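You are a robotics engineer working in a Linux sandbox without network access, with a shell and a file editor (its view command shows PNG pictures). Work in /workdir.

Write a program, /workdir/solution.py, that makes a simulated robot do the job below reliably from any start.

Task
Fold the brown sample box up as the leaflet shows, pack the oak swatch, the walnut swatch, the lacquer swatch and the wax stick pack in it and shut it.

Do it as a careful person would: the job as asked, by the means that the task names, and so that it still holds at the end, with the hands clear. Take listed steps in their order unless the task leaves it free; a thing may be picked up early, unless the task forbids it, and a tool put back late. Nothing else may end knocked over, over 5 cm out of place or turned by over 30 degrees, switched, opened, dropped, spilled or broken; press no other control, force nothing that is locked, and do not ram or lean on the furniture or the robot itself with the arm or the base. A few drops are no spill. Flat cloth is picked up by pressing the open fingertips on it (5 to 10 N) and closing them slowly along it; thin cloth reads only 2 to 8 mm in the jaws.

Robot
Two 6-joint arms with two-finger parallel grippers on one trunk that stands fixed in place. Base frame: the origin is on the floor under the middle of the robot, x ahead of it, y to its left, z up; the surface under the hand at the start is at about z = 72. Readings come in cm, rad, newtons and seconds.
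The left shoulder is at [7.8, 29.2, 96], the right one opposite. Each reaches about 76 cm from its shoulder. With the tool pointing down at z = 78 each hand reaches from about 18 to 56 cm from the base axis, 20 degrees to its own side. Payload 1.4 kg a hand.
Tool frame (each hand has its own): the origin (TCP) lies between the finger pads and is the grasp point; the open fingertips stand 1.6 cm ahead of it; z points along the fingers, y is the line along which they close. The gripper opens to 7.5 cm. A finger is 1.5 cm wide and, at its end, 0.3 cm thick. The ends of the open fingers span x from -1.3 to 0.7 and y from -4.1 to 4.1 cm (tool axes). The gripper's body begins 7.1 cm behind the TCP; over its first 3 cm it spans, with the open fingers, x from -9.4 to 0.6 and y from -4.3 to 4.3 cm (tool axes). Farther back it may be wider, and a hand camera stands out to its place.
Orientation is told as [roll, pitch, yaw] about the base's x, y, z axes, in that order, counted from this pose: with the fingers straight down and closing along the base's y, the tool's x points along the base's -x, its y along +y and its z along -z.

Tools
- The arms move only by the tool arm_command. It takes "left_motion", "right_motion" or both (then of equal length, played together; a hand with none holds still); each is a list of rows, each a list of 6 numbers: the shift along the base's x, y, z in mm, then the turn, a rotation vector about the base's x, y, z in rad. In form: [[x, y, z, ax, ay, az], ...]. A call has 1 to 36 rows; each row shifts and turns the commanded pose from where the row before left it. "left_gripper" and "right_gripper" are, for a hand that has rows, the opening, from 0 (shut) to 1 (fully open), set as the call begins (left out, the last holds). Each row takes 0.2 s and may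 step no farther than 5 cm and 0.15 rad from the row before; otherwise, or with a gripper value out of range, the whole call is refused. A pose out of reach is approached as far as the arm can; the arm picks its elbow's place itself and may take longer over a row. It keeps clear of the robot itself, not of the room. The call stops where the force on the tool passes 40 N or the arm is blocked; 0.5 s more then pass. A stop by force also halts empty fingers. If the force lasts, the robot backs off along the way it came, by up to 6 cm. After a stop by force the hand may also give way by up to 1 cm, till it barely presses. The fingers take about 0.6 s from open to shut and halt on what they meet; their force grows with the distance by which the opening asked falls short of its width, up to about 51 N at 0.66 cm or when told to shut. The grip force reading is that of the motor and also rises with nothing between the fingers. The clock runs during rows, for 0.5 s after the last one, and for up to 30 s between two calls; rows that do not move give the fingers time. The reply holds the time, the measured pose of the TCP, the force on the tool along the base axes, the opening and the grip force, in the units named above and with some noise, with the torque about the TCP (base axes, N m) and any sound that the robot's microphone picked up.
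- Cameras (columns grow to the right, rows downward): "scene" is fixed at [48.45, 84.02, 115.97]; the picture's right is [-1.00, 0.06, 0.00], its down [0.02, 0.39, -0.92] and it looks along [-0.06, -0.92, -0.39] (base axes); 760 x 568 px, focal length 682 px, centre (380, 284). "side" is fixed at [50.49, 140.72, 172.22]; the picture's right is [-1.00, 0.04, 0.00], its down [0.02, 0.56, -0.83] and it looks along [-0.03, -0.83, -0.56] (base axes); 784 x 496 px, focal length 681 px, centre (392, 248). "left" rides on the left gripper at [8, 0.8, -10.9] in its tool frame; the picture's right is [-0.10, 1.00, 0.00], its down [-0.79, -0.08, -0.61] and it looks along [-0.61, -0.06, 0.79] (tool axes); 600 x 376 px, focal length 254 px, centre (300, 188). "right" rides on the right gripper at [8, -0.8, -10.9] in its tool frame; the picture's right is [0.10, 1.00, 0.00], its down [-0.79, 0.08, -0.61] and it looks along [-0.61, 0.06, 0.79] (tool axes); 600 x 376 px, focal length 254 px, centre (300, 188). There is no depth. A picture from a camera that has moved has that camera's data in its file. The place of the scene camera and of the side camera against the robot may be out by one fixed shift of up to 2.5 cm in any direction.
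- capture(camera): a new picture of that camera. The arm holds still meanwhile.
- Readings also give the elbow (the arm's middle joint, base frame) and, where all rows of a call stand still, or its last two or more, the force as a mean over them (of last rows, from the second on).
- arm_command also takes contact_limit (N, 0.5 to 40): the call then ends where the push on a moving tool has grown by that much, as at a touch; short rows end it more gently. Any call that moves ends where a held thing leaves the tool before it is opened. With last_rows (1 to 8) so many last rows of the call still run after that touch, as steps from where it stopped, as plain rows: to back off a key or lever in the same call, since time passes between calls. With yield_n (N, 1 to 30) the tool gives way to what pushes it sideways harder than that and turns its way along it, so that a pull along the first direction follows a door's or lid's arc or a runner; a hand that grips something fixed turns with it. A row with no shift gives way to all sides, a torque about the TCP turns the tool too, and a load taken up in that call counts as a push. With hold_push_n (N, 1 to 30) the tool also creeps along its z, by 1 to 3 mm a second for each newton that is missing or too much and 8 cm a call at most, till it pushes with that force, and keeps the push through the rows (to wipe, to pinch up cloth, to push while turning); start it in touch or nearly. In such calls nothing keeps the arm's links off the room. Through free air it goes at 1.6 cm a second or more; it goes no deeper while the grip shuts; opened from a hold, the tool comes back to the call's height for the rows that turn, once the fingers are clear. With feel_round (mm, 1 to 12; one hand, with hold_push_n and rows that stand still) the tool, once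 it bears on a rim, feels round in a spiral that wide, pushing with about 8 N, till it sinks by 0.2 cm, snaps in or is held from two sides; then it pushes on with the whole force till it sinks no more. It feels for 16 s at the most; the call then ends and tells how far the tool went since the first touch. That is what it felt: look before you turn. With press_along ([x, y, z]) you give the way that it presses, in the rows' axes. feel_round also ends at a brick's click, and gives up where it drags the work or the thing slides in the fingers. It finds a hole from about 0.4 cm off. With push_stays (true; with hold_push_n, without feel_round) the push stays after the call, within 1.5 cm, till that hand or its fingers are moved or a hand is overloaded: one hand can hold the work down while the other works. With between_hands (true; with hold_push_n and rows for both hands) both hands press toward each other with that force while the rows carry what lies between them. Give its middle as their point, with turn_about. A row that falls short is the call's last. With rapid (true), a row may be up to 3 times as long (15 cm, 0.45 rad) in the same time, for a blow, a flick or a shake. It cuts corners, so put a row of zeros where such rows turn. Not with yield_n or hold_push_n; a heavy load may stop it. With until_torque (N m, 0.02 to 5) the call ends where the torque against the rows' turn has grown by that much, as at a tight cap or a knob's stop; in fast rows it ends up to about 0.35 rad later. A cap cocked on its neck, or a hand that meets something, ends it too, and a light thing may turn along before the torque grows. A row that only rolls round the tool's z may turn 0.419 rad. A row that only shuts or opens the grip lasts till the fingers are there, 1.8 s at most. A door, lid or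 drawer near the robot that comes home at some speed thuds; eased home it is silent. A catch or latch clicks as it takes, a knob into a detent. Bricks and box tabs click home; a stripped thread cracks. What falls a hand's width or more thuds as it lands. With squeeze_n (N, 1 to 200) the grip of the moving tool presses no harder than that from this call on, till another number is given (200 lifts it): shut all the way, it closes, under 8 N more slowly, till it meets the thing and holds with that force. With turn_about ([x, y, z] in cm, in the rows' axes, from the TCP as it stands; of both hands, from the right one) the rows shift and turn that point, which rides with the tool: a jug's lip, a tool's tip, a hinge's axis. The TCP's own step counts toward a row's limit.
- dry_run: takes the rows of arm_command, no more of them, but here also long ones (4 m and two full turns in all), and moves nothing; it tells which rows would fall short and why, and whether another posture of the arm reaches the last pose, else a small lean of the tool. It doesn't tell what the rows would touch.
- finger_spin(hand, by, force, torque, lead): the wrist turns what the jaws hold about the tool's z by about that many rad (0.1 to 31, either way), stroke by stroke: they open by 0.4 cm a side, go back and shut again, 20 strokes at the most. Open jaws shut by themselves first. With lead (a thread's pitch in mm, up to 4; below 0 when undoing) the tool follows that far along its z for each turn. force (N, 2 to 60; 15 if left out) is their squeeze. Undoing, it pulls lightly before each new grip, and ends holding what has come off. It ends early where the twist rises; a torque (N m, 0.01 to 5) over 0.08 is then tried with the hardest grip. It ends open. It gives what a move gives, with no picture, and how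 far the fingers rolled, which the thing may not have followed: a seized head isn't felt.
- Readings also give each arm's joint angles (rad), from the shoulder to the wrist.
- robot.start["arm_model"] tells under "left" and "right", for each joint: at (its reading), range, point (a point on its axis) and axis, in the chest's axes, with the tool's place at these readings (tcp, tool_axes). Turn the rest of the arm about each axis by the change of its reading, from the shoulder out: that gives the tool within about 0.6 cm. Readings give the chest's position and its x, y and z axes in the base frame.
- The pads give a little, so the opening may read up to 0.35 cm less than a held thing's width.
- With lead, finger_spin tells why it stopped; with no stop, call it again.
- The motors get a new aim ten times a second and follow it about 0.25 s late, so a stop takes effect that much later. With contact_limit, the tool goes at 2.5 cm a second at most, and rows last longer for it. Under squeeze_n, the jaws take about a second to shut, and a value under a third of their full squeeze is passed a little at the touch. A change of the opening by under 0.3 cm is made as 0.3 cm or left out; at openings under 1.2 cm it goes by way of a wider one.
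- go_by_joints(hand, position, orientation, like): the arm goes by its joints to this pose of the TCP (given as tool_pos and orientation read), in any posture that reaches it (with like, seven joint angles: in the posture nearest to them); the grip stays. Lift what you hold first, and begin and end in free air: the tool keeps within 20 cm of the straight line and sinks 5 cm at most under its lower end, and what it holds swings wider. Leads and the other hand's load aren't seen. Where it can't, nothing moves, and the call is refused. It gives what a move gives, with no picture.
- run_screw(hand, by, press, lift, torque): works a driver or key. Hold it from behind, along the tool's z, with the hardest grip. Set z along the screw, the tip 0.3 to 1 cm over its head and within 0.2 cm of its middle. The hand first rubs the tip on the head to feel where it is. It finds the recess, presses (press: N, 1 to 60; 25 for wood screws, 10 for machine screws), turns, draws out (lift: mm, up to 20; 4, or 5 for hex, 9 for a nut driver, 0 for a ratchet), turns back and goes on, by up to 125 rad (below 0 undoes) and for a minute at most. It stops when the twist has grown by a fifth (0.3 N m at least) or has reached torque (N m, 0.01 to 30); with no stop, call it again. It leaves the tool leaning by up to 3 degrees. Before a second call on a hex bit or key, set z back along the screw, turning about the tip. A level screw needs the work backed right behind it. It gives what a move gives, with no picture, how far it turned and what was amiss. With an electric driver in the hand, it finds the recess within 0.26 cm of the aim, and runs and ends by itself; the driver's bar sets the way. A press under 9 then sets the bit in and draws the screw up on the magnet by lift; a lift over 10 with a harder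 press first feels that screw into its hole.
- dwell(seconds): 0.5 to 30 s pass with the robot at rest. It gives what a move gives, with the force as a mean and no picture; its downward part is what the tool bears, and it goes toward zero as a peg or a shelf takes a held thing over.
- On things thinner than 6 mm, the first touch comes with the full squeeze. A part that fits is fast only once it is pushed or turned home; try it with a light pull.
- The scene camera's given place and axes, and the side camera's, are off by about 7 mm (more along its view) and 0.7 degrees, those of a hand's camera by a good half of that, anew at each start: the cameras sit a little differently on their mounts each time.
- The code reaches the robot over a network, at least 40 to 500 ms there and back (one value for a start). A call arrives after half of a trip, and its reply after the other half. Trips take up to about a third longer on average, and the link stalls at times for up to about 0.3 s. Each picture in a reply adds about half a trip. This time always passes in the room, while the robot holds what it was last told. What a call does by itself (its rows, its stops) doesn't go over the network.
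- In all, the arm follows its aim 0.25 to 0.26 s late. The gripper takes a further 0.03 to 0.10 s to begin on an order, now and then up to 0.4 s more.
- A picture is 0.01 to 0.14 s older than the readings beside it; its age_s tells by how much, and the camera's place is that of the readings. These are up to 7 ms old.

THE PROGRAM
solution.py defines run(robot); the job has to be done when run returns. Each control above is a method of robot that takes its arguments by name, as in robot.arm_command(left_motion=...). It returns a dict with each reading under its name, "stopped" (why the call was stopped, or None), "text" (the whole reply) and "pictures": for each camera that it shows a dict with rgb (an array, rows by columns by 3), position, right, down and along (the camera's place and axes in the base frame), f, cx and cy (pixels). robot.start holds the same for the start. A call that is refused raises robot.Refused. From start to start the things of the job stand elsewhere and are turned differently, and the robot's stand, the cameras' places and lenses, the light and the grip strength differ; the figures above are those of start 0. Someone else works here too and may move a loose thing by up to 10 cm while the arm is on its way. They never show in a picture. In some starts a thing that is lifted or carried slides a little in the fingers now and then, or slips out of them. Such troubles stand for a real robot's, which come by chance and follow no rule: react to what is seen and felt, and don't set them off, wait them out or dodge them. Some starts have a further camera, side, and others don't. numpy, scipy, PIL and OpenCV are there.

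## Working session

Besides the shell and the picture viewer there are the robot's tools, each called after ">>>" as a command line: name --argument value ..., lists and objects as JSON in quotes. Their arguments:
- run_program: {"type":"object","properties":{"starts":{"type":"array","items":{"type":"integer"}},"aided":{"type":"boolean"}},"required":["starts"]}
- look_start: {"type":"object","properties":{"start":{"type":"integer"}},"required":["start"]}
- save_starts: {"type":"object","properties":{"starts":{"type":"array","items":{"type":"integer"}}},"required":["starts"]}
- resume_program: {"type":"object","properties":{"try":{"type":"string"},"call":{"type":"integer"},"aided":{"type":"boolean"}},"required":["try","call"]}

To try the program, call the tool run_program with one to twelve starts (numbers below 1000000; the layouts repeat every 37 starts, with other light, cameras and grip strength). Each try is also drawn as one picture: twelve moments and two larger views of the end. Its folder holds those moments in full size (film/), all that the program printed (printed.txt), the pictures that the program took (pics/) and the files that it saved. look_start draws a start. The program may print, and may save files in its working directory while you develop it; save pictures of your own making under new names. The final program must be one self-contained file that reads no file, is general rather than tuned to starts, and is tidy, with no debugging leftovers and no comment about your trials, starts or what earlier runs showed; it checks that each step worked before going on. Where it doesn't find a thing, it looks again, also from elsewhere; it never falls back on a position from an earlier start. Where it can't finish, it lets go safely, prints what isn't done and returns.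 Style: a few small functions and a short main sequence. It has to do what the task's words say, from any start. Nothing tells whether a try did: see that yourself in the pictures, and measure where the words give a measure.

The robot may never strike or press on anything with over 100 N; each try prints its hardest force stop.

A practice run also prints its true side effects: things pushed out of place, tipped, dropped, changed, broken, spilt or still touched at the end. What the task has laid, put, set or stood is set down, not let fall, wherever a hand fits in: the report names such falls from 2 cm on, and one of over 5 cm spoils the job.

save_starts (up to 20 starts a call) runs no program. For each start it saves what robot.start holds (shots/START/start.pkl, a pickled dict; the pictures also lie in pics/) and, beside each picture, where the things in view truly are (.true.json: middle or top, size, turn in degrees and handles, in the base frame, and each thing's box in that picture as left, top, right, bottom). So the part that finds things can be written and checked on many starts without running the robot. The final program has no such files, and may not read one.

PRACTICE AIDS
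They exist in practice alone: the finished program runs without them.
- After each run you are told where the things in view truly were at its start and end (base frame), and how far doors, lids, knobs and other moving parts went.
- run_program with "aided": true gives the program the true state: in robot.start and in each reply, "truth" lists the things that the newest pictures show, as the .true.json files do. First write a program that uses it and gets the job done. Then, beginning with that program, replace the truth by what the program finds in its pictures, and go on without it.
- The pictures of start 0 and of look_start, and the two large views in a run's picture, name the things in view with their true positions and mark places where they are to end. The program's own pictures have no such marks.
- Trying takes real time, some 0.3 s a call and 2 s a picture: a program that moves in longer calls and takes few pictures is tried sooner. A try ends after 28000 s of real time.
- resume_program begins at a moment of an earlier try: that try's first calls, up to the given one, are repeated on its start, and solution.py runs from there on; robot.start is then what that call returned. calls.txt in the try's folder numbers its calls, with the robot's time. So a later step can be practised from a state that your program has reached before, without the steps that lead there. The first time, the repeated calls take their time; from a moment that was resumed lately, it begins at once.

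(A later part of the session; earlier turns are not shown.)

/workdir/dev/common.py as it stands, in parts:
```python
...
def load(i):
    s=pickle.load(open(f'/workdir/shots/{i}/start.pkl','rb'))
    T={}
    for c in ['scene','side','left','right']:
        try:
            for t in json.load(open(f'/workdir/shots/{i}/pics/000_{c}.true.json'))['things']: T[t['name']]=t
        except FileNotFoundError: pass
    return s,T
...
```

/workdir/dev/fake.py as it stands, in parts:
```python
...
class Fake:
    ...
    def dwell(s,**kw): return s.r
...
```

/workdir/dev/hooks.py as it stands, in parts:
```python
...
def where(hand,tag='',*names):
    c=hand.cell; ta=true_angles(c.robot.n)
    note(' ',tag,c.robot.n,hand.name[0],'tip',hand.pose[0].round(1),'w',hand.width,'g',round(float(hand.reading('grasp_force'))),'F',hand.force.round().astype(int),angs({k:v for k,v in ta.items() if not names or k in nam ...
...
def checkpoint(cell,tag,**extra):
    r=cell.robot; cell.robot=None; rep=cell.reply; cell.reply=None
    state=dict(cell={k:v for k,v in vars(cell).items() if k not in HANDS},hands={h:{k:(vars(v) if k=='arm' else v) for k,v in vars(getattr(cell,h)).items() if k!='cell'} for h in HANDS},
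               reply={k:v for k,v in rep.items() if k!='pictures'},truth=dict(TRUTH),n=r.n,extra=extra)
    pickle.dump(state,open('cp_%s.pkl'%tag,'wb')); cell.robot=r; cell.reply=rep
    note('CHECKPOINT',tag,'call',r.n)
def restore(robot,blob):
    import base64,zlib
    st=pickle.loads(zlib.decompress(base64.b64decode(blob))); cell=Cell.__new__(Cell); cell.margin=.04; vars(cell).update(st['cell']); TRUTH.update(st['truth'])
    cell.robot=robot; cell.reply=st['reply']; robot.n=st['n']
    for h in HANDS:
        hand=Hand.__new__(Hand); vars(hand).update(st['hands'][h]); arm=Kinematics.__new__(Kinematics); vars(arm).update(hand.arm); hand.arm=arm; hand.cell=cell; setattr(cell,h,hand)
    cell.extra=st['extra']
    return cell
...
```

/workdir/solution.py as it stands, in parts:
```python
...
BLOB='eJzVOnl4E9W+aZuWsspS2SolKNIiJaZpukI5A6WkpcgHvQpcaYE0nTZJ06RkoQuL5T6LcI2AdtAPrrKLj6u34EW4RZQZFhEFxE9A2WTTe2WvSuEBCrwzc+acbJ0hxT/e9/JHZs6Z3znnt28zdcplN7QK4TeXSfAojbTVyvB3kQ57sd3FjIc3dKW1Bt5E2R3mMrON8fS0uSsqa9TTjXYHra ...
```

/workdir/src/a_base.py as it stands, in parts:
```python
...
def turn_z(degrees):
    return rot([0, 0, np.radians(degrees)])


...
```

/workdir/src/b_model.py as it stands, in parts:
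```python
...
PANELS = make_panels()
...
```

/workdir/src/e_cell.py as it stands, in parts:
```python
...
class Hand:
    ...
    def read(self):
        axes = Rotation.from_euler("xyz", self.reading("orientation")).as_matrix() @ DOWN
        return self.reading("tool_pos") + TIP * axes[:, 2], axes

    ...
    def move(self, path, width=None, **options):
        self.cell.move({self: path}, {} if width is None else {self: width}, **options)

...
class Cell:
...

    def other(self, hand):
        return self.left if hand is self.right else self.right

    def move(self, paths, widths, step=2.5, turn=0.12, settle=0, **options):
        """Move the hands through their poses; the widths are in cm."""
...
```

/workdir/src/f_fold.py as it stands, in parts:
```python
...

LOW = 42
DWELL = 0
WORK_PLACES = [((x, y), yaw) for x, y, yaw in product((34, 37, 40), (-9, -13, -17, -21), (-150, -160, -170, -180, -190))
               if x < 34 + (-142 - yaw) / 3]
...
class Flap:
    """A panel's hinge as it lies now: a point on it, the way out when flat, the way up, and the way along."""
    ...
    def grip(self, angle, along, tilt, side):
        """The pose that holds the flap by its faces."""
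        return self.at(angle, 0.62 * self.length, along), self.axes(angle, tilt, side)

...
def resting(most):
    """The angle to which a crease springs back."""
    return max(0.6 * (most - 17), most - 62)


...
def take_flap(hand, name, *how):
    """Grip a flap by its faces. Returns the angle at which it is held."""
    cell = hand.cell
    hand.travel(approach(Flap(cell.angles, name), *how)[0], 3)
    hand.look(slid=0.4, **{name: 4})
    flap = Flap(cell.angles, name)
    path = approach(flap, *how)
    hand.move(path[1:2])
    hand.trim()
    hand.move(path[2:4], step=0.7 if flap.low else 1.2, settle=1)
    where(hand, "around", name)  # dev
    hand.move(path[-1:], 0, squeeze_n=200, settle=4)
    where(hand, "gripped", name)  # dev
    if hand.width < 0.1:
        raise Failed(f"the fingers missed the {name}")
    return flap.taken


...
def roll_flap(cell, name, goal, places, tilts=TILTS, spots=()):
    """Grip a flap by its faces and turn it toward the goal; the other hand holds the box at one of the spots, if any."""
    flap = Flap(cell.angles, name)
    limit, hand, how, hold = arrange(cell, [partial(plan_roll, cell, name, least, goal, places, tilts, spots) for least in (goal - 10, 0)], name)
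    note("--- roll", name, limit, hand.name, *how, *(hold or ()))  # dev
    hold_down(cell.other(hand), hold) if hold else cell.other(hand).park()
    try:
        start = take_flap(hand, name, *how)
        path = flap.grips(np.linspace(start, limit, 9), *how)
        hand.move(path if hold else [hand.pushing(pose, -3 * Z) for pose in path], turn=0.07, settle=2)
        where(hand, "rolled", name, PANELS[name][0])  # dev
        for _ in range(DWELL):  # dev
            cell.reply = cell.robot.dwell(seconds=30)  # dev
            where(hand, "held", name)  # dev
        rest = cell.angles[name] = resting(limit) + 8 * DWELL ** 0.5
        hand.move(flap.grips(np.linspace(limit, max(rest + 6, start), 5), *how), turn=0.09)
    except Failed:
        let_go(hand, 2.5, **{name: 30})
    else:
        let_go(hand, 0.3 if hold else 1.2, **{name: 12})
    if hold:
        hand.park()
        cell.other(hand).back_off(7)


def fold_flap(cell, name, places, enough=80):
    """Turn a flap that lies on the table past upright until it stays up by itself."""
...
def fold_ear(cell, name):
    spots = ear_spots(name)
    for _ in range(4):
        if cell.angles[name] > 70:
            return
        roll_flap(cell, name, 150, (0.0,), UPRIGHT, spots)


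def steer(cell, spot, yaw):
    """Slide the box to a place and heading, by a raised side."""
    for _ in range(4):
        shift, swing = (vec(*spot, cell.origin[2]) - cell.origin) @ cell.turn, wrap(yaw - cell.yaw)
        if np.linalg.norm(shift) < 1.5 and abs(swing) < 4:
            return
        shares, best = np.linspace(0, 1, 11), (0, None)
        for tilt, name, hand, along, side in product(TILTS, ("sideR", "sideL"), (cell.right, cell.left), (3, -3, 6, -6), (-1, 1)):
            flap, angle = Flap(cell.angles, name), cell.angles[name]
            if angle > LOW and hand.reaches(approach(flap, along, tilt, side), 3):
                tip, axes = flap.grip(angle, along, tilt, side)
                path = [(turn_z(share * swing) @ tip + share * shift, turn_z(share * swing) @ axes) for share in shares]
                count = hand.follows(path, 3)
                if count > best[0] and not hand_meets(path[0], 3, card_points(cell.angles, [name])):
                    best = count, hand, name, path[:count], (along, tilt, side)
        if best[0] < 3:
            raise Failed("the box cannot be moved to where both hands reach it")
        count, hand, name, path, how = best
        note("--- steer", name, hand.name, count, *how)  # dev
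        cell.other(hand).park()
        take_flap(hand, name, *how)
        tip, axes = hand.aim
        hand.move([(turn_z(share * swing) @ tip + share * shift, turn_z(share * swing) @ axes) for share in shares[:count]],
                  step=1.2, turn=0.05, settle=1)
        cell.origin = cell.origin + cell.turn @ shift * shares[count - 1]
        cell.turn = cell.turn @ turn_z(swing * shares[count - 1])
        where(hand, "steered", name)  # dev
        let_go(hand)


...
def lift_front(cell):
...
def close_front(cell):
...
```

>>> resume_program --try "030_start17" --call 141 --aided true

```text
start 17: the program ran to its end; ended at 481 s after 33 calls; force stops 0; side effects: none; picture: runs/038_start17/film.png
truly, at the start (base frame, cm): brown sample box middle [38.3, -12.4, 72.1], turned -134.0 degrees; oak swatch middle [55.4, 20.8, 72.9], turned 96.0 degrees; brown sample box inside top [38.4, -12.6, 72.3], turned -134.0 degrees; walnut swatch middle [44.4, 15.7, 72.9], turned 167.0 degrees; lacquer swatch middle [75.2, 20.5, 72.9], turned 99.0 degrees; wax stick pack middle [66.4, 8.3, 72.9], turned 107.0 degrees; brown sample box front wall middle [31.1, -5.4, 72.1], turned to -0.0 degrees (shut 90.0, open 0.0); brown sample box wall top middle [29.2, -3.6, 72.1], turned to -0.0 degrees (shut 90.0, open 0.0); brown sample box right front ear middle [23.3, -13.2, 72.1], turned to -0.0 degrees (shut 90.0, open 0.0); brown sample box right side middle [30.6, -20.3, 72.1], turned to 0.0 degrees (shut 90.0, open 0.0); brown sample box inner wall middle [27.3, -1.7, 72.1], turned to 0.0 degrees (shut 90.0, open 0.0); brown sample box left front ear middle [38.6, 2.6, 72.1], turned to -0.0 degrees (shut 90.0, open 0.0); brown sample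 box left side middle [46.0, -4.5, 72.1], turned to 0.0 degrees (shut 90.0, open 0.0); brown sample box back wall middle [45.5, -19.4, 72.1], turned to -0.0 degrees (shut 90.0, open 0.0); brown sample box right back ear middle [37.8, -27.3, 72.1], turned to 0.0 degrees (shut 90.0, open 0.0); brown sample box left back ear middle [53.1, -11.5, 72.1], turned to 0.0 degrees (shut 90.0, open 0.0)
truly, at the end (base frame, cm): brown sample box middle [39.0, -14.2, 72.2], turned -155.0 degrees; oak swatch middle [55.4, 20.8, 72.9], turned 96.0 degrees; brown sample box inside top [39.1, -14.4, 72.3], turned -155.0 degrees; walnut swatch middle [44.4, 15.7, 72.9], turned 167.0 degrees; lacquer swatch middle [75.2, 20.5, 72.9], turned 99.0 degrees; wax stick pack middle [66.4, 8.3, 72.9], turned 107.0 degrees; brown sample box left side middle [46.9, -10.6, 74.5], turned to 89.6 degrees (shut 90.0, open 0.0); brown sample box left back ear middle [51.8, -19.1, 74.5], turned to -18.3 degrees (shut 90.0, open 0.0); brown sample box back wall middle [43.2, -23.3, 72.2], turned to -0.0 degrees (shut 90.0, open 0.0); brown sample box left front ear middle [43.4, -1.0, 74.5], turned to -17.9 degrees (shut 90.0, open 0.0); brown sample box right side middle [31.0, -17.9, 74.5], turned to 86.6 degrees (shut 90.0, open 0.0); brown sample box front wall middle [34.8, -5.1, 72.2], turned to 0.7 degrees (shut 90.0, open 0.0); brown sample box right back ear middle [34.8, -27.1, 74.5], turned to -9.5 degrees (shut 90.0, open 0.0); brown sample box wall top middle [33.7, -2.7, 72.2], turned to 0.1 degrees (shut 90.0, open 0.0); brown sample box right front ear middle [26.3, -8.9, 74.5], turned to -9.2 degrees (shut 90.0, open 0.0); brown sample box inner wall middle [32.5, -0.3, 72.3],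 turned to 0.4 degrees (shut 90.0, open 0.0)
truly, parts that move: brown sample box front wall turns from 90 (shut) to 0 (open) degrees: -0 at the start, -0 to 0.9 on the way, 0.7 at the end; brown sample box wall top turns from 90 (shut) to 0 (open) degrees: -0 at the start, -0 to 0.1 on the way, 0.1 at the end; brown sample box right front ear turns from 90 (shut) to 0 (open) degrees: -0 at the start, -21.2 to 0.5 on the way, -9.2 at the end; brown sample box right side turns from 90 (shut) to 0 (open) degrees: 0 at the start, 0 to 145.4 on the way, 86.6 at the end; brown sample box inner wall turns from 90 (shut) to 0 (open) degrees: 0 at the start, 0 to 0.4 on the way, 0.4 at the end; brown sample box left front ear turns from 90 (shut) to 0 (open) degrees: -0 at the start, -34.9 to -0 on the way, -17.9 at the end; brown sample box left side turns from 90 (shut) to 0 (open) degrees: 0 at the start, 0 to 149.8 on the way, 89.6 at the end; brown sample box back wall turns from 90 (shut) to 0 (open) degrees: -0 at the start, -0.8 to 0.1 on the way, -0 at the end
```

```bash
cd /workdir; dev/log 90
```

```text
--- roll sideR 148.76 left -2 -30 -1
look 144 l [149,176] off [-0.8,-0.2,-0.1] [-2.3,-1.4,2.0] boxerr [0.4,1.3] -3.1 sideR 80/80
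  around 147 l tip [9.3,-2.1,2.8] w 3.0 g 0 F [0,-1,0] sideR=80 boxerr [0.4,1.3] -3.1
  gripped 148 l tip [9.2,-2.0,2.9] w 0.21 g 53 F [0,-1,0] sideR=80 boxerr [0.5,1.3] -3.1
  rolled 149 l tip [6.1,-1.5,1.9] w 0.24 g 53 F [1,-2,4] sideR=143 boxerr [-0.2,1.1] -2.1
  held 150 l tip [6.0,-1.6,1.8] w 0.21 g 53 F [1,0,5] sideR=145 boxerr [-0.2,1.1] -2.1 tilt 1
look 154 l [201,213] off [-0.9,-0.2,-0.0] [-2.3,-2.4,1.9] boxerr [0.5,1.1] -3.0 sideR 84/87
CHECKPOINT R call 154
--- roll sideL 152.02 right 2 0 -1
look 157 r [163,170] off [0.2,0.6,-0.3] [0.9,0.8,-0.5] boxerr [0.4,0.5] -3.3 sideL 81/84
  around 163 r tip [-9.4,2.1,3.7] w 3.0 g 0 F [0,1,0] sideL=84 boxerr [0.4,0.5] -3.3
  gripped 164 r tip [-9.2,2.1,3.6] w 0.2 g 53 F [0,0,1] sideL=82 boxerr [0.2,0.5] -3.3
  rolled 165 r tip [-6.5,2.1,2.1] w 0.29 g 53 F [0,0,4] sideL=145 boxerr [-0.3,1.0] -1.3
  held 166 r tip [-6.3,2.1,1.8] w 0.21 g 53 F [0,0,4] sideL=149 boxerr [-0.3,1.0] -1.3
  held 167 r tip [-6.3,2.1,1.7] w 0.21 g 53 F [0,1,4] sideL=150 boxerr [-0.3,1.0] -1.3
  held 168 r tip [-6.3,2.1,1.7] w 0.21 g 53 F [0,0,5] sideL=150 boxerr [-0.3,1.0] -1.3
look 172 r [170,173] off [0.2,0.6,-0.4] [1.5,1.9,-0.5] boxerr [0.5,0.5] -2.2 sideL 87/90
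CHECKPOINT L call 172
  later 173 r tip [-6.1,1.7,8.6] w 3.0 g 0 F [-1,0,1] sideR=87 fearR=-9 sideL=90 fearL=-18 boxerr [0.5,0.5] -2.2
  later 174 r tip [-6.1,1.7,8.7] w 3.0 g 0 F [0,0,0] sideR=87 fearR=-9 sideL=90 fearL=-18 boxerr [0.5,0.5] -2.2
END sideR=87 fearR=-9 sideL=90 fearL=-18
```

```bash
cd /workdir; python3 - <<'E'
s=open('src/f_fold.py').read()
s=s.replace('''        for _ in range(DWELL):  # dev
            cell.reply = cell.robot.dwell(seconds=30)  # dev
            where(hand, "held", name)  # dev
        rest = cell.angles[name] = resting(limit) + 8 * DWELL ** 0.5
''','''        cell.wait(5 if flap.upright else 30)
        where(hand, "held", name, PANELS[name][0])  # dev
        rest = cell.angles[name] = resting(limit)
''').replace("DWELL = 0\n","")
s=s.replace('''    """The angle to which a crease springs back."""
    return max(0.6 * (most - 17), most - 62)''','''    """The angle to which a crease springs back after it was held for a while."""
    return 0.57 * most''')
s=s.replace('''    flap = Flap(cell.angles, name)
    limit, hand, how, hold = arrange''','''    flap = Flap({**cell.angles, **(SQUARE if name[:-1] != "side" else {})}, name)
    limit, hand, how, hold = arrange''')
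s=s.replace("LOW = 42\n",'LOW = 42\nSQUARE = {"sideR": 92, "sideL": 92}\n')
s=s.replace('''        tip, axes = hand.aim
        hand.move([(turn_z(share * swing) @ tip''','''        tip, axes = Flap(cell.angles, name).grip(max(cell.angles[name] + 3, 0), *how)
        hand.move([(turn_z(share * swing) @ tip''')
s=s.replace("max(cell.angles[name] + 3, 0)","cell.angles[name] + 4")
open('src/f_fold.py','w').write(s)
s=open('src/e_cell.py').read()
s=s.replace('''    def other(self, hand):''','''    def wait(self, seconds):
        self.reply = self.robot.dwell(seconds=seconds)

    def other(self, hand):''')
open('src/e_cell.py','w').write(s)
E
cat > dev/x6.py <<'E'
def job(robot):
    cell=restore(robot,BLOB); L,R=cell.left,cell.right
    cell.angles.update(bearR=-9,bearL=-18,fearR=-9,fearL=-18)
    for n in ('bearR','bearL','fearL','fearR'):
        fold_ear(cell,n); where(R,'after '+n)
    checkpoint(cell,'ears')
    fold_flap(cell,'inner',(4.7,-4.7,0),enough=55); checkpoint(cell,'inner')
    lift_front(cell); checkpoint(cell,'lifted')
    close_front(cell); checkpoint(cell,'front')
E
dev/go x6.py 17 runs/038_start17/cp_L.pkl
```

```text
--- roll bearR 150.0 right 0.0 90 1 [-5.0,-10.0,0.3] 12 0 45
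--- arrange bearL (37, -13) -160
--- steer sideR right 11 3 0 -1
--- roll bearL 143.0 right 0.0 90 -1 [-5.0,-10.0,0.3] 12 0 45
--- arrange fearL (37, -9) -160
--- steer sideR right 11 3 0 -1
--- roll fearL 143.0 left 0.0 90 -1 [0.0,10.0,0.3] 12 0 -45
--- arrange fearR (40, -13) -170
--- steer sideR right 11 3 0 -1
--- roll fearR 150.0 right 0.0 105 1 [-5.0,-10.0,0.3] 30 -35 45
CHECKPOINT ears call 261
--- pinch inner right 4.7 1
--- pinch inner right 4.7 1
--- arrange inner (37, -17) -170
--- steer sideR right 11 3 0 -1
--- roll inner 146.54 right 0 15 1
CHECKPOINT inner call 296
--- arrange front wall (37, -13) -170
--- steer sideR right 11 3 0 -1
--- lift front left 0 30 -1 [0.0,5.5,0.3] 30 35 -45
CHECKPOINT lifted call 321
--- close front left 0 0 1 [0.0,5.5,0.3] 12 0 -45
CHECKPOINT front call 342
END fearR=-9 sideR=87 fearL=-18 sideL=90

8.2s
```

>>> resume_program --try "038_start17" --call 172 --aided true

```text
start 17: the program ran to its end; ended at 914 s after 282 calls; force stops 0; side effects: none; picture: runs/039_start17/film.png
truly, at the start (base frame, cm): brown sample box middle [38.3, -12.4, 72.1], turned -134.0 degrees; oak swatch middle [55.4, 20.8, 72.9], turned 96.0 degrees; brown sample box inside top [38.4, -12.6, 72.3], turned -134.0 degrees; walnut swatch middle [44.4, 15.7, 72.9], turned 167.0 degrees; lacquer swatch middle [75.2, 20.5, 72.9], turned 99.0 degrees; wax stick pack middle [66.4, 8.3, 72.9], turned 107.0 degrees; brown sample box front wall middle [31.1, -5.4, 72.1], turned to -0.0 degrees (shut 90.0, open 0.0); brown sample box wall top middle [29.2, -3.6, 72.1], turned to -0.0 degrees (shut 90.0, open 0.0); brown sample box right front ear middle [23.3, -13.2, 72.1], turned to -0.0 degrees (shut 90.0, open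 0.0); brown sample box right side middle [30.6, -20.3, 72.1], turned to 0.0 degrees (shut 90.0, open 0.0); brown sample box inner wall middle [27.3, -1.7, 72.1], turned to 0.0 degrees (shut 90.0, open 0.0); brown sample box left front ear middle [38.6, 2.6, 72.1], turned to -0.0 degrees (shut 90.0, open 0.0); brown sample box left side middle [46.0, -4.5, 72.1], turned to 0.0 degrees (shut 90.0, open 0.0); brown sample box back wall middle [45.5, -19.4, 72.1], turned to -0.0 degrees (shut 90.0, open 0.0); brown sample box right back ear middle [37.8, -27.3, 72.1], turned to 0.0 degrees (shut 90.0, open 0.0); brown sample box left back ear middle [53.1, -11.5, 72.1], turned to 0.0 degrees (shut 90.0, open 0.0)
truly, at the end (base frame, cm): brown sample box middle [40.3, -26.7, 72.2], turned -172.0 degrees; oak swatch middle [55.4, 20.8, 72.9], turned 96.0 degrees; brown sample box inside top [40.3, -26.9, 72.3], turned -172.0 degrees; walnut swatch middle [44.4, 15.7, 72.9], turned 167.0 degrees; lacquer swatch middle [75.2, 20.5, 72.9], turned 99.0 degrees; wax stick pack middle [66.4, 8.3, 72.9], turned 107.0 degrees; brown sample box inner wall middle [38.1, -11.6, 72.5], turned to -0.7 degrees (shut 90.0, open 0.0); brown sample box wall top middle [38.5, -14.2, 72.2], turned to 6.8 degrees (shut 90.0, open 0.0); brown sample box right front ear middle [33.4, -20.2, 74.6], turned to 87.8 degrees (shut 90.0, open 0.0); brown sample box front wall middle [38.8, -16.8, 72.1], turned to -0.0 degrees (shut 90.0, open 0.0); brown sample box left front ear middle [45.0, -18.0, 74.6], turned to 76.2 degrees (shut 90.0, open 0.0); brown sample box right side middle [31.6, -28.0, 74.5], turned to 87.3 degrees (shut 90.0, open 0.0); brown sample box left side middle [48.9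, -25.5, 74.5], turned to 88.3 degrees (shut 90.0, open 0.0); brown sample box right back ear middle [35.3, -35.0, 74.6], turned to 86.5 degrees (shut 90.0, open 0.0); brown sample box left back ear middle [47.4, -33.5, 74.6], turned to 82.2 degrees (shut 90.0, open 0.0); brown sample box back wall middle [41.7, -36.7, 72.2], turned to -0.0 degrees (shut 90.0, open 0.0)
truly, parts that move: brown sample box front wall turns from 90 (shut) to 0 (open) degrees: -0 at the start, -0.1 to 4.3 on the way, -0 at the end; brown sample box wall top turns from 90 (shut) to 0 (open) degrees: -0 at the start, -0 to 6.8 on the way, 6.8 at the end; brown sample box right front ear turns from 90 (shut) to 0 (open) degrees: -0 at the start, -21.2 to 149.4 on the way, 87.8 at the end; brown sample box right side turns from 90 (shut) to 0 (open) degrees: 0 at the start, 0 to 145.4 on the way, 87.3 at the end; brown sample box inner wall turns from 90 (shut) to 0 (open) degrees: 0 at the start, -1.2 to 0.4 on the way, -0.7 at the end; brown sample box left front ear turns from 90 (shut) to 0 (open) degrees: -0 at the start, -34.9 to 132.1 on the way, 76.2 at the end; brown sample box left side turns from 90 (shut) to 0 (open) degrees: 0 at the start, 0 to 149.8 on the way, 88.3 at the end; brown sample box back wall turns from 90 (shut) to 0 (open) degrees: -0 at the start, -1.8 to 0.4 on the way, -0 at the end
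```

```bash
cd /workdir; dev/log 150 | grep -vE "around|gripped|holding" | sed -E 's/off \[[^]]*\] \[[^]]*\]//'
```

```text
--- roll bearR 150.0 right 0.0 90 1 [-5.0,-10.0,0.3] 12 0 45
look 175 l [185,196]  boxerr [0.4,0.4] -2.5
look 178 r [120,125]  boxerr [-0.2,0.7] -2.9 bearR -13/-10
  rolled 183 r tip [5.5,4.0,2.9] w 0.21 g 53 F [-2,-5,4] sideR=89 bearR=150 boxerr [-0.2,0.7] -2.9
  held 184 r tip [5.5,4.0,2.9] w 0.21 g 53 F [-3,-5,4] sideR=89 bearR=150 boxerr [-0.2,0.7] -2.9
look 188 r [178,257]  boxerr [0.3,0.6] -3.0 bearR 88/88
  after bearR 190 r tip [19.3,11.3,25.5] w 3.01 g 0 F [0,0,0] sideL=90 fearL=-18 sideR=87 fearR=-9 boxerr [0.3,0.6] -3.0
--- arrange bearL (37, -13) -160
--- steer sideR right 11 3 0 -1
look 193 r [108,126]  boxerr [0.2,1.0] -2.5 sideR 83/87
  steered 200 r tip [8.1,2.9,3.3] w 0.2 g 53 F [0,0,0] sideR=92 boxerr [-0.4,1.0] -3.6
look 203 r [116,124]  boxerr [-0.0,1.1] -3.3
--- roll bearL 142.99 right 0.0 90 -1 [-5.0,-10.0,0.3] 12 0 45
look 206 l [191,202]  boxerr [0.2,0.8] -3.1
look 209 r [98,162]  boxerr [0.2,0.5] -3.5 bearL -20/-18
  rolled 218 r tip [-6.5,4.8,3.2] w 0.2 g 53 F [0,0,1] sideL=90 bearL=143 boxerr [0.2,0.5] -3.5
  held 219 r tip [-6.5,4.8,3.2] w 0.2 g 53 F [-1,0,1] sideL=90 bearL=143 boxerr [0.2,0.5] -3.5
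look 223 r [120,146]  boxerr [0.4,0.4] -3.2 bearL 83/84
  after bearL 225 r tip [16.1,15.0,25.7] w 3.0 g 0 F [0,0,0] sideL=90 fearL=-18 sideR=87 fearR=-9 boxerr [0.4,0.4] -3.2
--- roll fearL 108.02 left 0.0 75 -1 [-5.0,10.0,0.3] 12 0 0
look 228 r [132,160]  boxerr [0.3,0.1] -3.5
look 231 l [171,229]  boxerr [0.0,0.4] -2.9 fearL -18/-18
  rolled 236 l tip [-5.1,-6.5,2.3] w 0.21 g 53 F [0,-2,0] sideL=92 fearL=108 boxerr [0.0,0.4] -2.9
  held 237 l tip [-5.1,-6.5,2.3] w 0.21 g 53 F [1,-2,1] sideL=92 fearL=108 boxerr [0.0,0.4] -2.9
look 241 l [96,114]  boxerr [0.2,0.5] -3.3 fearL 62/62
--- arrange fearL (34, -9) -160
--- steer sideR right 11 3 0 -1
look 245 r [92,134]  boxerr [-0.0,1.1] -3.1 sideR 89/87
  steered 252 r tip [8.0,2.9,3.4] w 0.2 g 53 F [1,1,2] sideR=91 boxerr [-0.5,1.3] -3.9
look 255 r [98,120]  boxerr [0.1,1.2] -3.0
--- roll fearL 142.68 left 0.0 90 -1 [0.0,10.0,0.3] 12 0 -45
look 257 r [133,174]  boxerr [0.1,0.8] -2.7
look 260 l [107,149]  boxerr [0.2,0.7] -2.8 fearL 62/62
  rolled 266 l tip [-5.5,-5.1,2.3] w 0.26 g 53 F [1,-2,4] sideL=89 fearL=131 boxerr [0.4,0.7] -0.8
  held 267 l tip [-5.5,-5.1,2.4] w 0.26 g 53 F [0,-2,3] sideL=88 fearL=132 boxerr [0.4,0.7] -0.8
look 271 l [107,125]  boxerr [0.4,0.7] -1.6 fearL 90/78
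  after fearL 273 r tip [1.3,9.9,6.3] w 0.0 g 40 F [0,0,-2] sideL=88 fearL=78 sideR=87 boxerr [0.4,0.7] -1.6
--- arrange fearR (40, -13) -170
--- steer sideR right 11 3 0 -1
look 275 r [99,142]  boxerr [0.3,1.2] -2.3 sideR 88/87
  steered 281 r tip [8.9,2.8,3.1] w 0.2 g 53 F [0,0,0] sideR=91 boxerr [0.4,1.0] -2.7
look 284 r [98,120]  boxerr [0.1,1.2] -2.8
--- roll fearR 150.0 right 0.0 105 1 [-5.0,-10.0,0.3] 30 -35 45
look 287 l [177,209]  boxerr [-0.2,0.8] -2.5
look 290 r [45,94]  boxerr [-0.3,1.4] -2.5 fearR -9/-9
look 297 r [76,85]  boxerr [1.4,1.6] -2.6 fearR -9/-6
--- arrange fearR (40, -17) -170
--- steer sideR right 11 3 0 -1
look 302 r [86,109]  boxerr [0.5,1.2] -2.8 sideR 87/87
  steered 309 r tip [8.3,2.9,3.3] w 0.2 g 54 F [-1,-1,1] sideR=90 boxerr [0.2,1.1] -2.2
look 312 r [99,119]  boxerr [0.4,1.1] -2.2
--- roll fearR 150.0 right 0.0 105 1 [-5.0,-10.0,0.3] 30 -35 45
look 315 l [179,210]  boxerr [0.2,1.0] -2.0
look 318 r [76,90]  boxerr [1.0,1.5] -1.7 fearR -7/-7
  rolled 325 r tip [7.1,-3.6,3.0] w 0.2 g 53 F [0,2,2] sideR=91 fearR=149 boxerr [1.0,1.4] -1.7 tilt 2
  held 326 r tip [7.1,-3.6,3.0] w 0.2 g 52 F [0,0,1] sideR=91 fearR=149 boxerr [1.0,1.4] -1.7 tilt 2
look 330 r [180,276]  boxerr [1.0,1.1] -2.8 fearR 88/88
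  after fearR 332 r tip [14.7,12.6,24.9] w 3.0 g 0 F [-1,0,0] sideL=88 fearL=77 sideR=87 fearR=88 boxerr [1.0,1.1] -1.8
CHECKPOINT ears call 332
--- pinch inner right 4.7 1
look 335 r [115,166]  boxerr [1.3,1.2] -2.3 inner 1/1
  shut 342 r tip [4.6,-15.1,-0.2] w 6.38 g 12 F [0,2,22]  boxerr [1.2,0.9] -3.3
  rolled 343 r tip [4.7,-13.1,0.5] w 3.51 g 0 F [1,-3,9]  boxerr [1.3,1.1] -3.3
look 346 r [113,155]  boxerr [1.2,1.2] -3.0 inner -1/0
--- pinch inner right 4.7 1
look 348 r [112,157]  boxerr [1.2,1.2] -2.8 inner 0/0
  shut 355 r tip [4.7,-15.0,-0.3] w 6.6 g 13 F [-2,0,24]  boxerr [1.2,0.9] -2.8
  rolled 356 r tip [4.8,-12.5,0.2] w 2.23 g 0 F [0,-3,7]  boxerr [1.2,0.9] -2.8
look 359 r [111,155]  boxerr [1.2,1.2] -2.7 inner 1/1
--- pinch inner right 4.7 1
look 361 r [108,155]  boxerr [1.2,1.2] -2.6 inner 2/1
  shut 366 r tip [4.5,-15.2,-0.2] w 6.65 g 7 F [-1,1,21]  boxerr [1.2,0.9] -2.6
  rolled 367 r tip [4.6,-13.2,0.7] w 4.11 g 0 F [0,-2,8] inner=2 boxerr [1.1,1.2] -2.6
look 370 r [111,156]  boxerr [1.1,1.2] -2.9 inner 2/2
--- pinch inner right 4.7 1
look 372 r [112,157]  boxerr [1.2,1.1] -2.9 inner 2/2
  shut 377 r tip [4.6,-15.1,-0.2] w 6.65 g 9 F [2,1,22] inner=2 boxerr [1.1,0.9] -2.9
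  rolled 378 r tip [4.7,-13.3,0.8] w 4.5 g 0 F [-2,-2,11] inner=4 boxerr [1.0,1.5] -1.9
look 381 r [111,155]  boxerr [1.1,1.3] -2.4 inner 6/4
--- pinch inner right 4.7 1
look 383 r [108,153]  boxerr [1.2,1.3] -2.4 inner 5/4
  shut 388 r tip [4.4,-14.9,-0.2] w 6.5 g 10 F [-1,0,22] inner=4 boxerr [1.1,1.1] -3.4
  rolled 389 r tip [4.5,-12.8,0.5] w 3.55 g 0 F [1,-1,9] inner=5 boxerr [1.2,1.9] -3.4
look 392 r [108,148]  boxerr [1.1,1.4] -3.4 inner 7/5
--- pinch inner right 4.7 1
look 394 r [106,152]  boxerr [1.2,1.3] -3.2 inner 7/5
  shut 400 r tip [4.5,-14.9,-0.2] w 6.55 g 13 F [0,3,23] inner=5 boxerr [1.3,1.2] -3.2
  rolled 401 r tip [4.6,-13.1,0.6] w 4.26 g 0 F [1,-4,11] inner=5 boxerr [1.2,2.0] -2.2
look 404 r [110,150]  boxerr [1.1,1.5] -2.8 inner 7/5
--- pinch inner right 4.7 1
look 406 r [106,150]  boxerr [1.1,1.3] -2.8 inner 7/5
  shut 412 r tip [4.4,-15.1,-0.2] w 6.51 g 7 F [-1,1,23] inner=5 boxerr [1.2,1.1] -2.8
  rolled 413 r tip [4.6,-11.9,-0.2] w 0.12 g 0 F [-1,-1,2] inner=6 boxerr [1.3,1.8] -2.8
look 416 r [107,146]  boxerr [1.1,1.5] -3.4 inner 8/6
--- pinch inner right 4.7 1
look 418 r [108,150]  boxerr [1.1,1.5] -3.2 inner 8/6
  shut 424 r tip [4.4,-15.1,-0.2] w 6.46 g 11 F [-1,0,23] inner=6 boxerr [1.1,1.2] -3.2
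  rolled 425 r tip [4.6,-12.9,0.6] w 3.87 g 0 F [-1,-1,8] inner=6 boxerr [1.1,2.3] -2.2
look 428 r [110,149]  boxerr [1.2,1.7] -2.9 inner 8/6
--- pinch inner right 4.7 1
look 430 r [111,150]  boxerr [1.2,1.6] -2.8 inner 7/6
  shut 437 r tip [4.7,-15.1,-0.2] w 6.67 g 12 F [0,2,22] inner=6 boxerr [1.2,1.3] -2.8
  rolled 438 r tip [4.9,-12.8,0.3] w 2.83 g 0 F [-1,-2,7] inner=5 boxerr [1.1,1.6] -2.8
look 441 r [111,152]  boxerr [1.1,1.7] -2.9 inner 7/5
--- pinch inner right 4.7 1
look 443 r [103,152]  boxerr [1.1,1.6] -2.8 inner 7/5
  shut 450 r tip [4.6,-15.3,-0.1] w 6.57 g 13 F [0,3,23] inner=5 boxerr [1.1,1.2] -2.8
  rolled 451 r tip [4.8,-13.3,0.5] w 3.55 g 0 F [0,-2,9] inner=6 boxerr [1.0,1.8] -2.8
look 454 r [108,150]  boxerr [1.0,1.7] -3.3 inner 8/6
Traceback (most recent call last):
  File "solution.py", line 1104, in run
    try: job(robot)
  File "solution.py", line 1114, in job
    fold_flap(cell,'inner',(4.7,-4.7,0),enough=55); checkpoint(cell,'inner')
  File "solution.py", line 915, in fold_flap
    raise Failed(f"the {name} does not stay up")
<run_path>.Failed: the inner does not stay up

END sideL=88 fearL=76 sideR=87 top=7 fearR=88 inner=6
```

```bash
cd /workdir; cat > dev/pin.py <<'E'
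import pickle,sys,re,numpy as np
from scipy.spatial.transform import Rotation as Ro
D=np.diag([-1.,1,-1])
for run in sys.argv[1:]:
    H={n:(name,kw,r) for n,name,kw,r in pickle.load(open(f'runs/{run}/hist.pkl','rb'))}
    tw=None; L=open(f'runs/{run}/log.txt').read().split('\n')
    for i,l in enumerate(L):
        m=re.match(r'look \d+ \w .*?off (\[.*?\]) (\[.*?\])',l)
        if m: off=np.array(eval(m[1])); tw=Ro.from_rotvec(eval(m[2]),degrees=True).as_matrix()
        m=re.match(r'\s+shut (\d+) (\w)',l)
        if m:
            n=int(m[1]); h={'r':'right','l':'left'}[m[2]]; print(run,n,re.sub('boxerr.*','',L[i+1])[-40:])
            for k in (n-2,n-1,n,n+1):
                r=H[k][2]; A=Ro.from_euler('xyz',r[h+'_orientation']).as_matrix()@D; T=tw@A; p=np.array(r[h+'_tool_pos'])+1.6*A[:,2]+off; w=r[h+'_gripper_width']
                print('   ',k,'yelev read %.1f corr %.1f xelev %.1f'%(np.degrees(np.arcsin(A[2,1])),np.degrees(np.arcsin(T[2,1])),np.degrees(np.arcsin(T[2,0]))),'tips z %.2f %.2f'%(p[2]-72+T[2,1]*w/2,p[2]-72-T[2,1]*w/2),'xy',p[:2].round(1),'w',w,'F',r[h+'_contact_force'],'T',r[h+'_wrist_torque'])
E
python3 dev/pin.py 034_start17 030_start17 033_start17; python3 dev/pin.py 039_start17 | head -20
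```

```text
034_start17 301 .1,0.6] w 3.78 g 0 F [-3,-1,13] inner=7 
    299 yelev read -4.5 corr -3.4 xelev -0.5 tips z 1.10 1.55 xy [32.4  2. ] w 7.5 F [-0.3, 0.6, 0.7] T [-0.02, -0.01, -0.03]
    300 yelev read -2.7 corr -1.7 xelev 0.7 tips z -0.32 -0.10 xy [32.2  2.2] w 7.46 F [0.7, -1.1, 26.3] T [-0.58, -0.08, -0.08]
    301 yelev read -2.8 corr -1.8 xelev 0.8 tips z -0.32 -0.10 xy [32.2  2. ] w 6.85 F [0.4, -0.5, 25.4] T [-0.55, -0.07, -0.02]
    302 yelev read 30.7 corr 31.7 xelev -0.9 tips z 1.61 -0.38 xy [32.6  0.2] w 3.78 F [2.4, 1.3, 12.7] T [-0.14, 0.05, 0.08]
034_start17 311 7,1.0] w 4.9 g 10 F [-2,-5,14] inner=40 
    309 yelev read -4.3 corr -3.3 xelev -0.1 tips z 0.98 1.41 xy [32.4  1.6] w 7.48 F [1.2, 0.3, 0.4] T [0.01, -0.01, 0.0]
    310 yelev read -2.7 corr -1.8 xelev 1.1 tips z -0.43 -0.20 xy [32.1  1.8] w 7.44 F [-1.6, -3.2, 25.3] T [-0.41, -0.12, 0.0]
    311 yelev read -2.8 corr -1.9 xelev 1.2 tips z -0.41 -0.19 xy [32.1  1.7] w 6.81 F [1.0, 0.0, 26.4] T [-0.85, -0.05, 0.02]
    312 yelev read 32.3 corr 33.3 xelev -0.4 tips z 2.30 -0.39 xy [32.5  0.5] w 4.9 F [0.6, 5.7, 13.7] T [-0.18, 0.21, -0.15]
030_start17 77 .5,1.3] w 4.08 g 0 F [-2,0,13] sideL=14 
    75 yelev read 3.0 corr 3.6 xelev -0.0 tips z 1.49 1.02 xy [ 50.  -10.5] w 7.46 F [1.5, 0.7, -1.2] T [0.02, -0.02, -0.01]
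    76 yelev read 2.2 corr 2.8 xelev -0.9 tips z -0.13 -0.49 xy [ 50.  -10.1] w 7.36 F [-7.9, -3.3, 26.4] T [0.37, -0.79, 0.12]
    77 yelev read 1.6 corr 2.2 xelev -1.2 tips z -0.23 -0.47 xy [ 50.1 -10. ] w 6.04 F [-2.6, -0.8, 25.4] T [-0.26, 0.28, 0.01]
    78 yelev read -33.9 corr -33.3 xelev -1.1 tips z 0.18 2.42 xy [ 48.6 -10.7] w 4.08 F [1.9, 1.0, 12.7] T [-0.07, 0.1, 0.07]
033_start17 300 .0,0.7] w 3.85 g 0 F [-1,-3,12] inner=6 
    298 yelev read -4.9 corr -3.8 xelev -0.2 tips z 1.11 1.61 xy [32.3  1.8] w 7.5 F [1.9, 1.1, -0.1] T [-0.04, -0.01, -0.03]
    299 yelev read -2.7 corr -1.6 xelev 0.5 tips z -0.31 -0.10 xy [32.3  2.3] w 7.46 F [0.1, -2.1, 25.0] T [-0.55, -0.1, 0.04]
    300 yelev read -2.9 corr -1.8 xelev 0.7 tips z -0.31 -0.10 xy [32.3  2.1] w 6.83 F [1.4, -1.5, 24.4] T [-0.48, -0.05, 0.04]
    301 yelev read 30.5 corr 31.7 xelev -1.1 tips z 1.67 -0.36 xy [32.7  0.2] w 3.85 F [0.5, 3.4, 12.0] T [-0.1, -0.01, 0.05]
033_start17 309 3.5,0.8] w 4.77 g 0 F [0,-2,10] inner=9 
    307 yelev read -4.3 corr -3.5 xelev -0.2 tips z 1.09 1.56 xy [32.3  1.6] w 7.48 F [0.1, 0.0, 0.0] T [0.02, 0.02, -0.01]
    308 yelev read -2.7 corr -1.9 xelev 0.6 tips z -0.43 -0.18 xy [32.1  1.9] w 7.44 F [-0.4, -3.1, 24.8] T [-0.39, -0.09, 0.03]
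    309 yelev read -2.9 corr -2.2 xelev 0.8 tips z -0.43 -0.18 xy [32.2  1.7] w 6.67 F [0.7, -1.3, 24.3] T [-0.36, -0.06, 0.03]
    310 yelev read 31.5 corr 32.3 xelev -0.6 tips z 2.08 -0.47 xy [32.5  0.4] w 4.77 F [-0.2, 1.8, 9.7] T [-0.15, 0.03, 0.01]
033_start17 319 ,1.0] w 4.89 g 10 F [-1,-3,14] inner=44 
    317 yelev read -4.6 corr -3.6 xelev -0.6 tips z 1.15 1.62 xy [32.6  0.2] w 7.5 F [-0.3, -0.1, 0.4] T [-0.03, -0.02, 0.02]
    318 yelev read -2.7 corr -1.7 xelev 0.9 tips z -0.35 -0.13 xy [32.2  0.5] w 7.47 F [1.6, -1.5, 26.3] T [-0.42, -0.08, 0.03]
    319 yelev read -2.9 corr -1.9 xelev 0.9 tips z -0.33 -0.10 xy [32.3  0.4] w 6.83 F [-0.2, -2.2, 26.1] T [-0.43, -0.11, 0.03]
    320 yelev read 31.5 corr 32.6 xelev -0.5 tips z 2.32 -0.31 xy [32.5 -0.8] w 4.89 F [-0.2, 3.3, 14.2] T [-0.23, -0.21, 0.01]
033_start17 329 ,0.9] w 4.83 g 10 F [-1,-3,14] inner=47 
    327 yelev read -4.7 corr -3.7 xelev -0.2 tips z 1.04 1.53 xy [32.7 -0.8] w 7.48 F [0.5, 0.4, -0.7] T [-0.01, -0.01, 0.01]
    328 yelev read -2.8 corr -1.9 xelev 0.7 tips z -0.36 -0.12 xy [32.4 -0.5] w 7.46 F [-0.4, -2.2, 25.3] T [-0.58, -0.09, 0.02]
    329 yelev read -3.1 corr -2.1 xelev 0.7 tips z -0.37 -0.12 xy [32.5 -0.8] w 6.65 F [0.8, -0.1, 24.9] T [-0.6, -0.07, 0.06]
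    330 yelev read 31.0 corr 32.0 xelev -0.9 tips z 2.23 -0.33 xy [32.8 -2. ] w 4.83 F [0.0, 3.4, 13.8] T [-0.23, -0.17, 0.03]
033_start17 342 .6,0.9] w 4.9 g 11 F [0,-4,13] inner=48 
    340 yelev read -4.9 corr -3.7 xelev -0.3 tips z 0.95 1.43 xy [32.9 -2. ] w 7.5 F [1.7, 1.4, -0.8] T [-0.03, 0.01, 0.0]
    341 yelev read -2.9 corr -1.7 xelev 0.4 tips z -0.44 -0.22 xy [32.6 -1.7] w 7.46 F [-0.3, -1.6, 24.4] T [-0.6, -0.13, 0.02]
    342 yelev read -3.2 corr -2.0 xelev 0.4 tips z -0.45 -0.22 xy [32.7 -1.9] w 6.61 F [0.6, -1.8, 23.2] T [-0.54, -0.13, 0.07]
    343 yelev read 30.6 corr 31.9 xelev -1.1 tips z 2.12 -0.47 xy [33.  -3.2] w 4.9 F [-1.3, 3.5, 13.0] T [-0.24, -0.09, -0.04]
033_start17 353 .5,0.9] w 4.88 g 8 F [0,-4,12] inner=48 
    351 yelev read -5.1 corr -3.8 xelev 0.3 tips z 0.98 1.48 xy [32.9 -3.2] w 7.5 F [-0.6, -1.6, 0.0] T [0.0, -0.01, 0.0]
    352 yelev read -3.0 corr -1.7 xelev 0.1 tips z -0.34 -0.11 xy [32.9 -2.6] w 7.5 F [1.2, 0.4, 22.0] T [-0.84, -0.12, 0.06]
    353 yelev read -3.3 corr -2.1 xelev 0.1 tips z -0.34 -0.11 xy [33.  -2.9] w 6.55 F [0.6, -0.8, 20.9] T [-0.54, -0.13, 0.07]
    354 yelev read 30.2 corr 31.5 xelev -1.1 tips z 2.17 -0.38 xy [33.2 -4.3] w 4.88 F [-0.8, 3.8, 11.5] T [-0.2, -0.03, -0.03]
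033_start17 364 .5,0.9] w 4.9 g 7 F [-1,-3,13] inner=49 
    362 yelev read -5.1 corr -3.7 xelev 0.0 tips z 1.00 1.48 xy [33.  -4.5] w 7.47 F [0.0, -0.5, -0.1] T [0.0, -0.01, -0.03]
    363 yelev read -3.1 corr -1.7 xelev 0.4 tips z -0.37 -0.15 xy [32.9 -4.1] w 7.42 F [1.4, -0.7, 25.0] T [-0.5, -0.09, 0.06]
    364 yelev read -3.4 corr -2.0 xelev 0.1 tips z -0.36 -0.13 xy [33.  -4.4] w 6.55 F [0.7, -0.7, 23.4] T [-0.57, -0.18, 0.09]
    365 yelev read 30.8 corr 32.3 xelev -1.2 tips z 2.21 -0.41 xy [33.3 -5.6] w 4.9 F [0.1, 3.2, 12.7] T [-0.21, -0.11, 0.01]
033_start17 377 6,0.9] w 4.79 g 9 F [-1,-5,11] inner=50 
    375 yelev read -5.1 corr -3.5 xelev -0.5 tips z 1.15 1.60 xy [33.3 -5.6] w 7.5 F [-0.5, -0.6, 0.2] T [-0.01, 0.03, 0.0]
    376 yelev read -3.2 corr -1.6 xelev 0.0 tips z -0.39 -0.18 xy [33.2 -5.3] w 7.44 F [1.0, -1.8, 23.9] T [-0.38, -0.09, 0.08]
    377 yelev read -3.4 corr -1.8 xelev -0.1 tips z -0.37 -0.17 xy [33.2 -5.5] w 6.55 F [0.2, -1.1, 23.2] T [-0.72, -0.12, 0.07]
    378 yelev read 30.7 corr 32.3 xelev -1.4 tips z 2.17 -0.40 xy [33.5 -6.8] w 4.79 F [0.1, 4.9, 11.2] T [-0.17, -0.03, -0.03]
039_start17 342  [4.7,-13.1,0.5] w 3.51 g 0 F [1,-3,9]  
    340 yelev read -5.6 corr -4.2 xelev -0.1 tips z 1.06 1.61 xy [32.9 -3.2] w 7.5 F [0.8, 1.5, -0.2] T [0.0, 0.01, 0.04]
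    341 yelev read -2.9 corr -1.5 xelev 0.4 tips z -0.31 -0.12 xy [32.9 -2.8] w 7.46 F [-0.2, -4.2, 22.4] T [-0.24, -0.08, -0.04]
    342 yelev read -3.2 corr -1.8 xelev 0.4 tips z -0.34 -0.14 xy [32.9 -3. ] w 6.38 F [0.6, -1.9, 21.7] T [-0.43, -0.05, 0.0]
    343 yelev read 28.8 corr 30.3 xelev -1.4 tips z 1.37 -0.40 xy [33.2 -5. ] w 3.51 F [-2.0, 2.8, 9.1] T [-0.06, 0.0, 0.0]
039_start17 355  [4.8,-12.5,0.2] w 2.23 g 0 F [0,-3,7]  
    353 yelev read -5.2 corr -3.8 xelev -0.1 tips z 0.96 1.45 xy [33.  -3.8] w 7.48 F [0.2, -0.6, -0.7] T [-0.03, -0.02, -0.03]
    354 yelev read -2.9 corr -1.5 xelev 0.9 tips z -0.34 -0.14 xy [32.9 -3.4] w 7.42 F [0.5, -4.1, 24.0] T [0.04, -0.1, 0.03]
    355 yelev read -3.1 corr -1.7 xelev 0.5 tips z -0.35 -0.16 xy [33.  -3.5] w 6.6 F [1.5, 0.3, 24.0] T [-0.57, -0.06, 0.05]
    356 yelev read 27.8 corr 29.3 xelev -1.1 tips z 0.71 -0.38 xy [33.3 -6. ] w 2.23 F [-0.2, 3.1, 7.4] T [-0.03, 0.03, 0.0]
039_start17 366 13.2,0.7] w 4.11 g 0 F [0,-2,8] inner=2 
    364 yelev read -5.5 corr -4.1 xelev -0.0 tips z 0.98 1.52 xy [33.2 -4.2] w 7.5 F [-0.4, -0.7, -0.5] T [0.01, -0.03, 0.03]
    365 yelev read -3.0 corr -1.6 xelev 0.6 tips z -0.23 -0.02 xy [33.2 -3.7] w 7.44 F [1.8, -5.5, 22.8] T [0.23, -0.06, 0.01]
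    366 yelev read -3.1 corr -1.7 xelev 0.5 tips z -0.25 -0.05 xy [33.2 -3.8] w 6.65 F [1.4, -0.7, 21.2] T [-0.38, -0.02, 0.05]
    367 yelev read 28.7 corr 30.2 xelev -1.5 tips z 1.78 -0.28 xy [33.4 -5.7] w 4.11 F [0.0, 2.4, 7.6] T [0.02, 0.01, 0.07]
039_start17 377 3.3,0.8] w 4.5 g 0 F [-2,-2,11] inner=4 
    375 yelev read -5.5 corr -3.9 xelev 0.0 tips z 0.98 1.49 xy [33.2 -4.7] w 7.5 F [0.1, -1.2, -0.8] T [0.03, 0.0, 0.01]
    376 yelev read -2.7 corr -1.1 xelev 0.3 tips z -0.19 -0.04 xy [33.2 -4.1] w 7.5 F [0.9, 1.2, 22.4] T [-0.9, -0.06, -0.01]
    377 yelev read -3.2 corr -1.6 xelev 0.5 tips z -0.25 -0.06 xy [33.2 -4.3] w 6.65 F [-1.4, -1.6, 21.9] T [-0.31, -0.1, -0.01]
    378 yelev read 29.1 corr 30.7 xelev -1.2 tips z 1.97 -0.33 xy [33.4 -6.1] w 4.5 F [1.4, 2.7, 10.7] T [-0.14, -0.01, 0.06]
```

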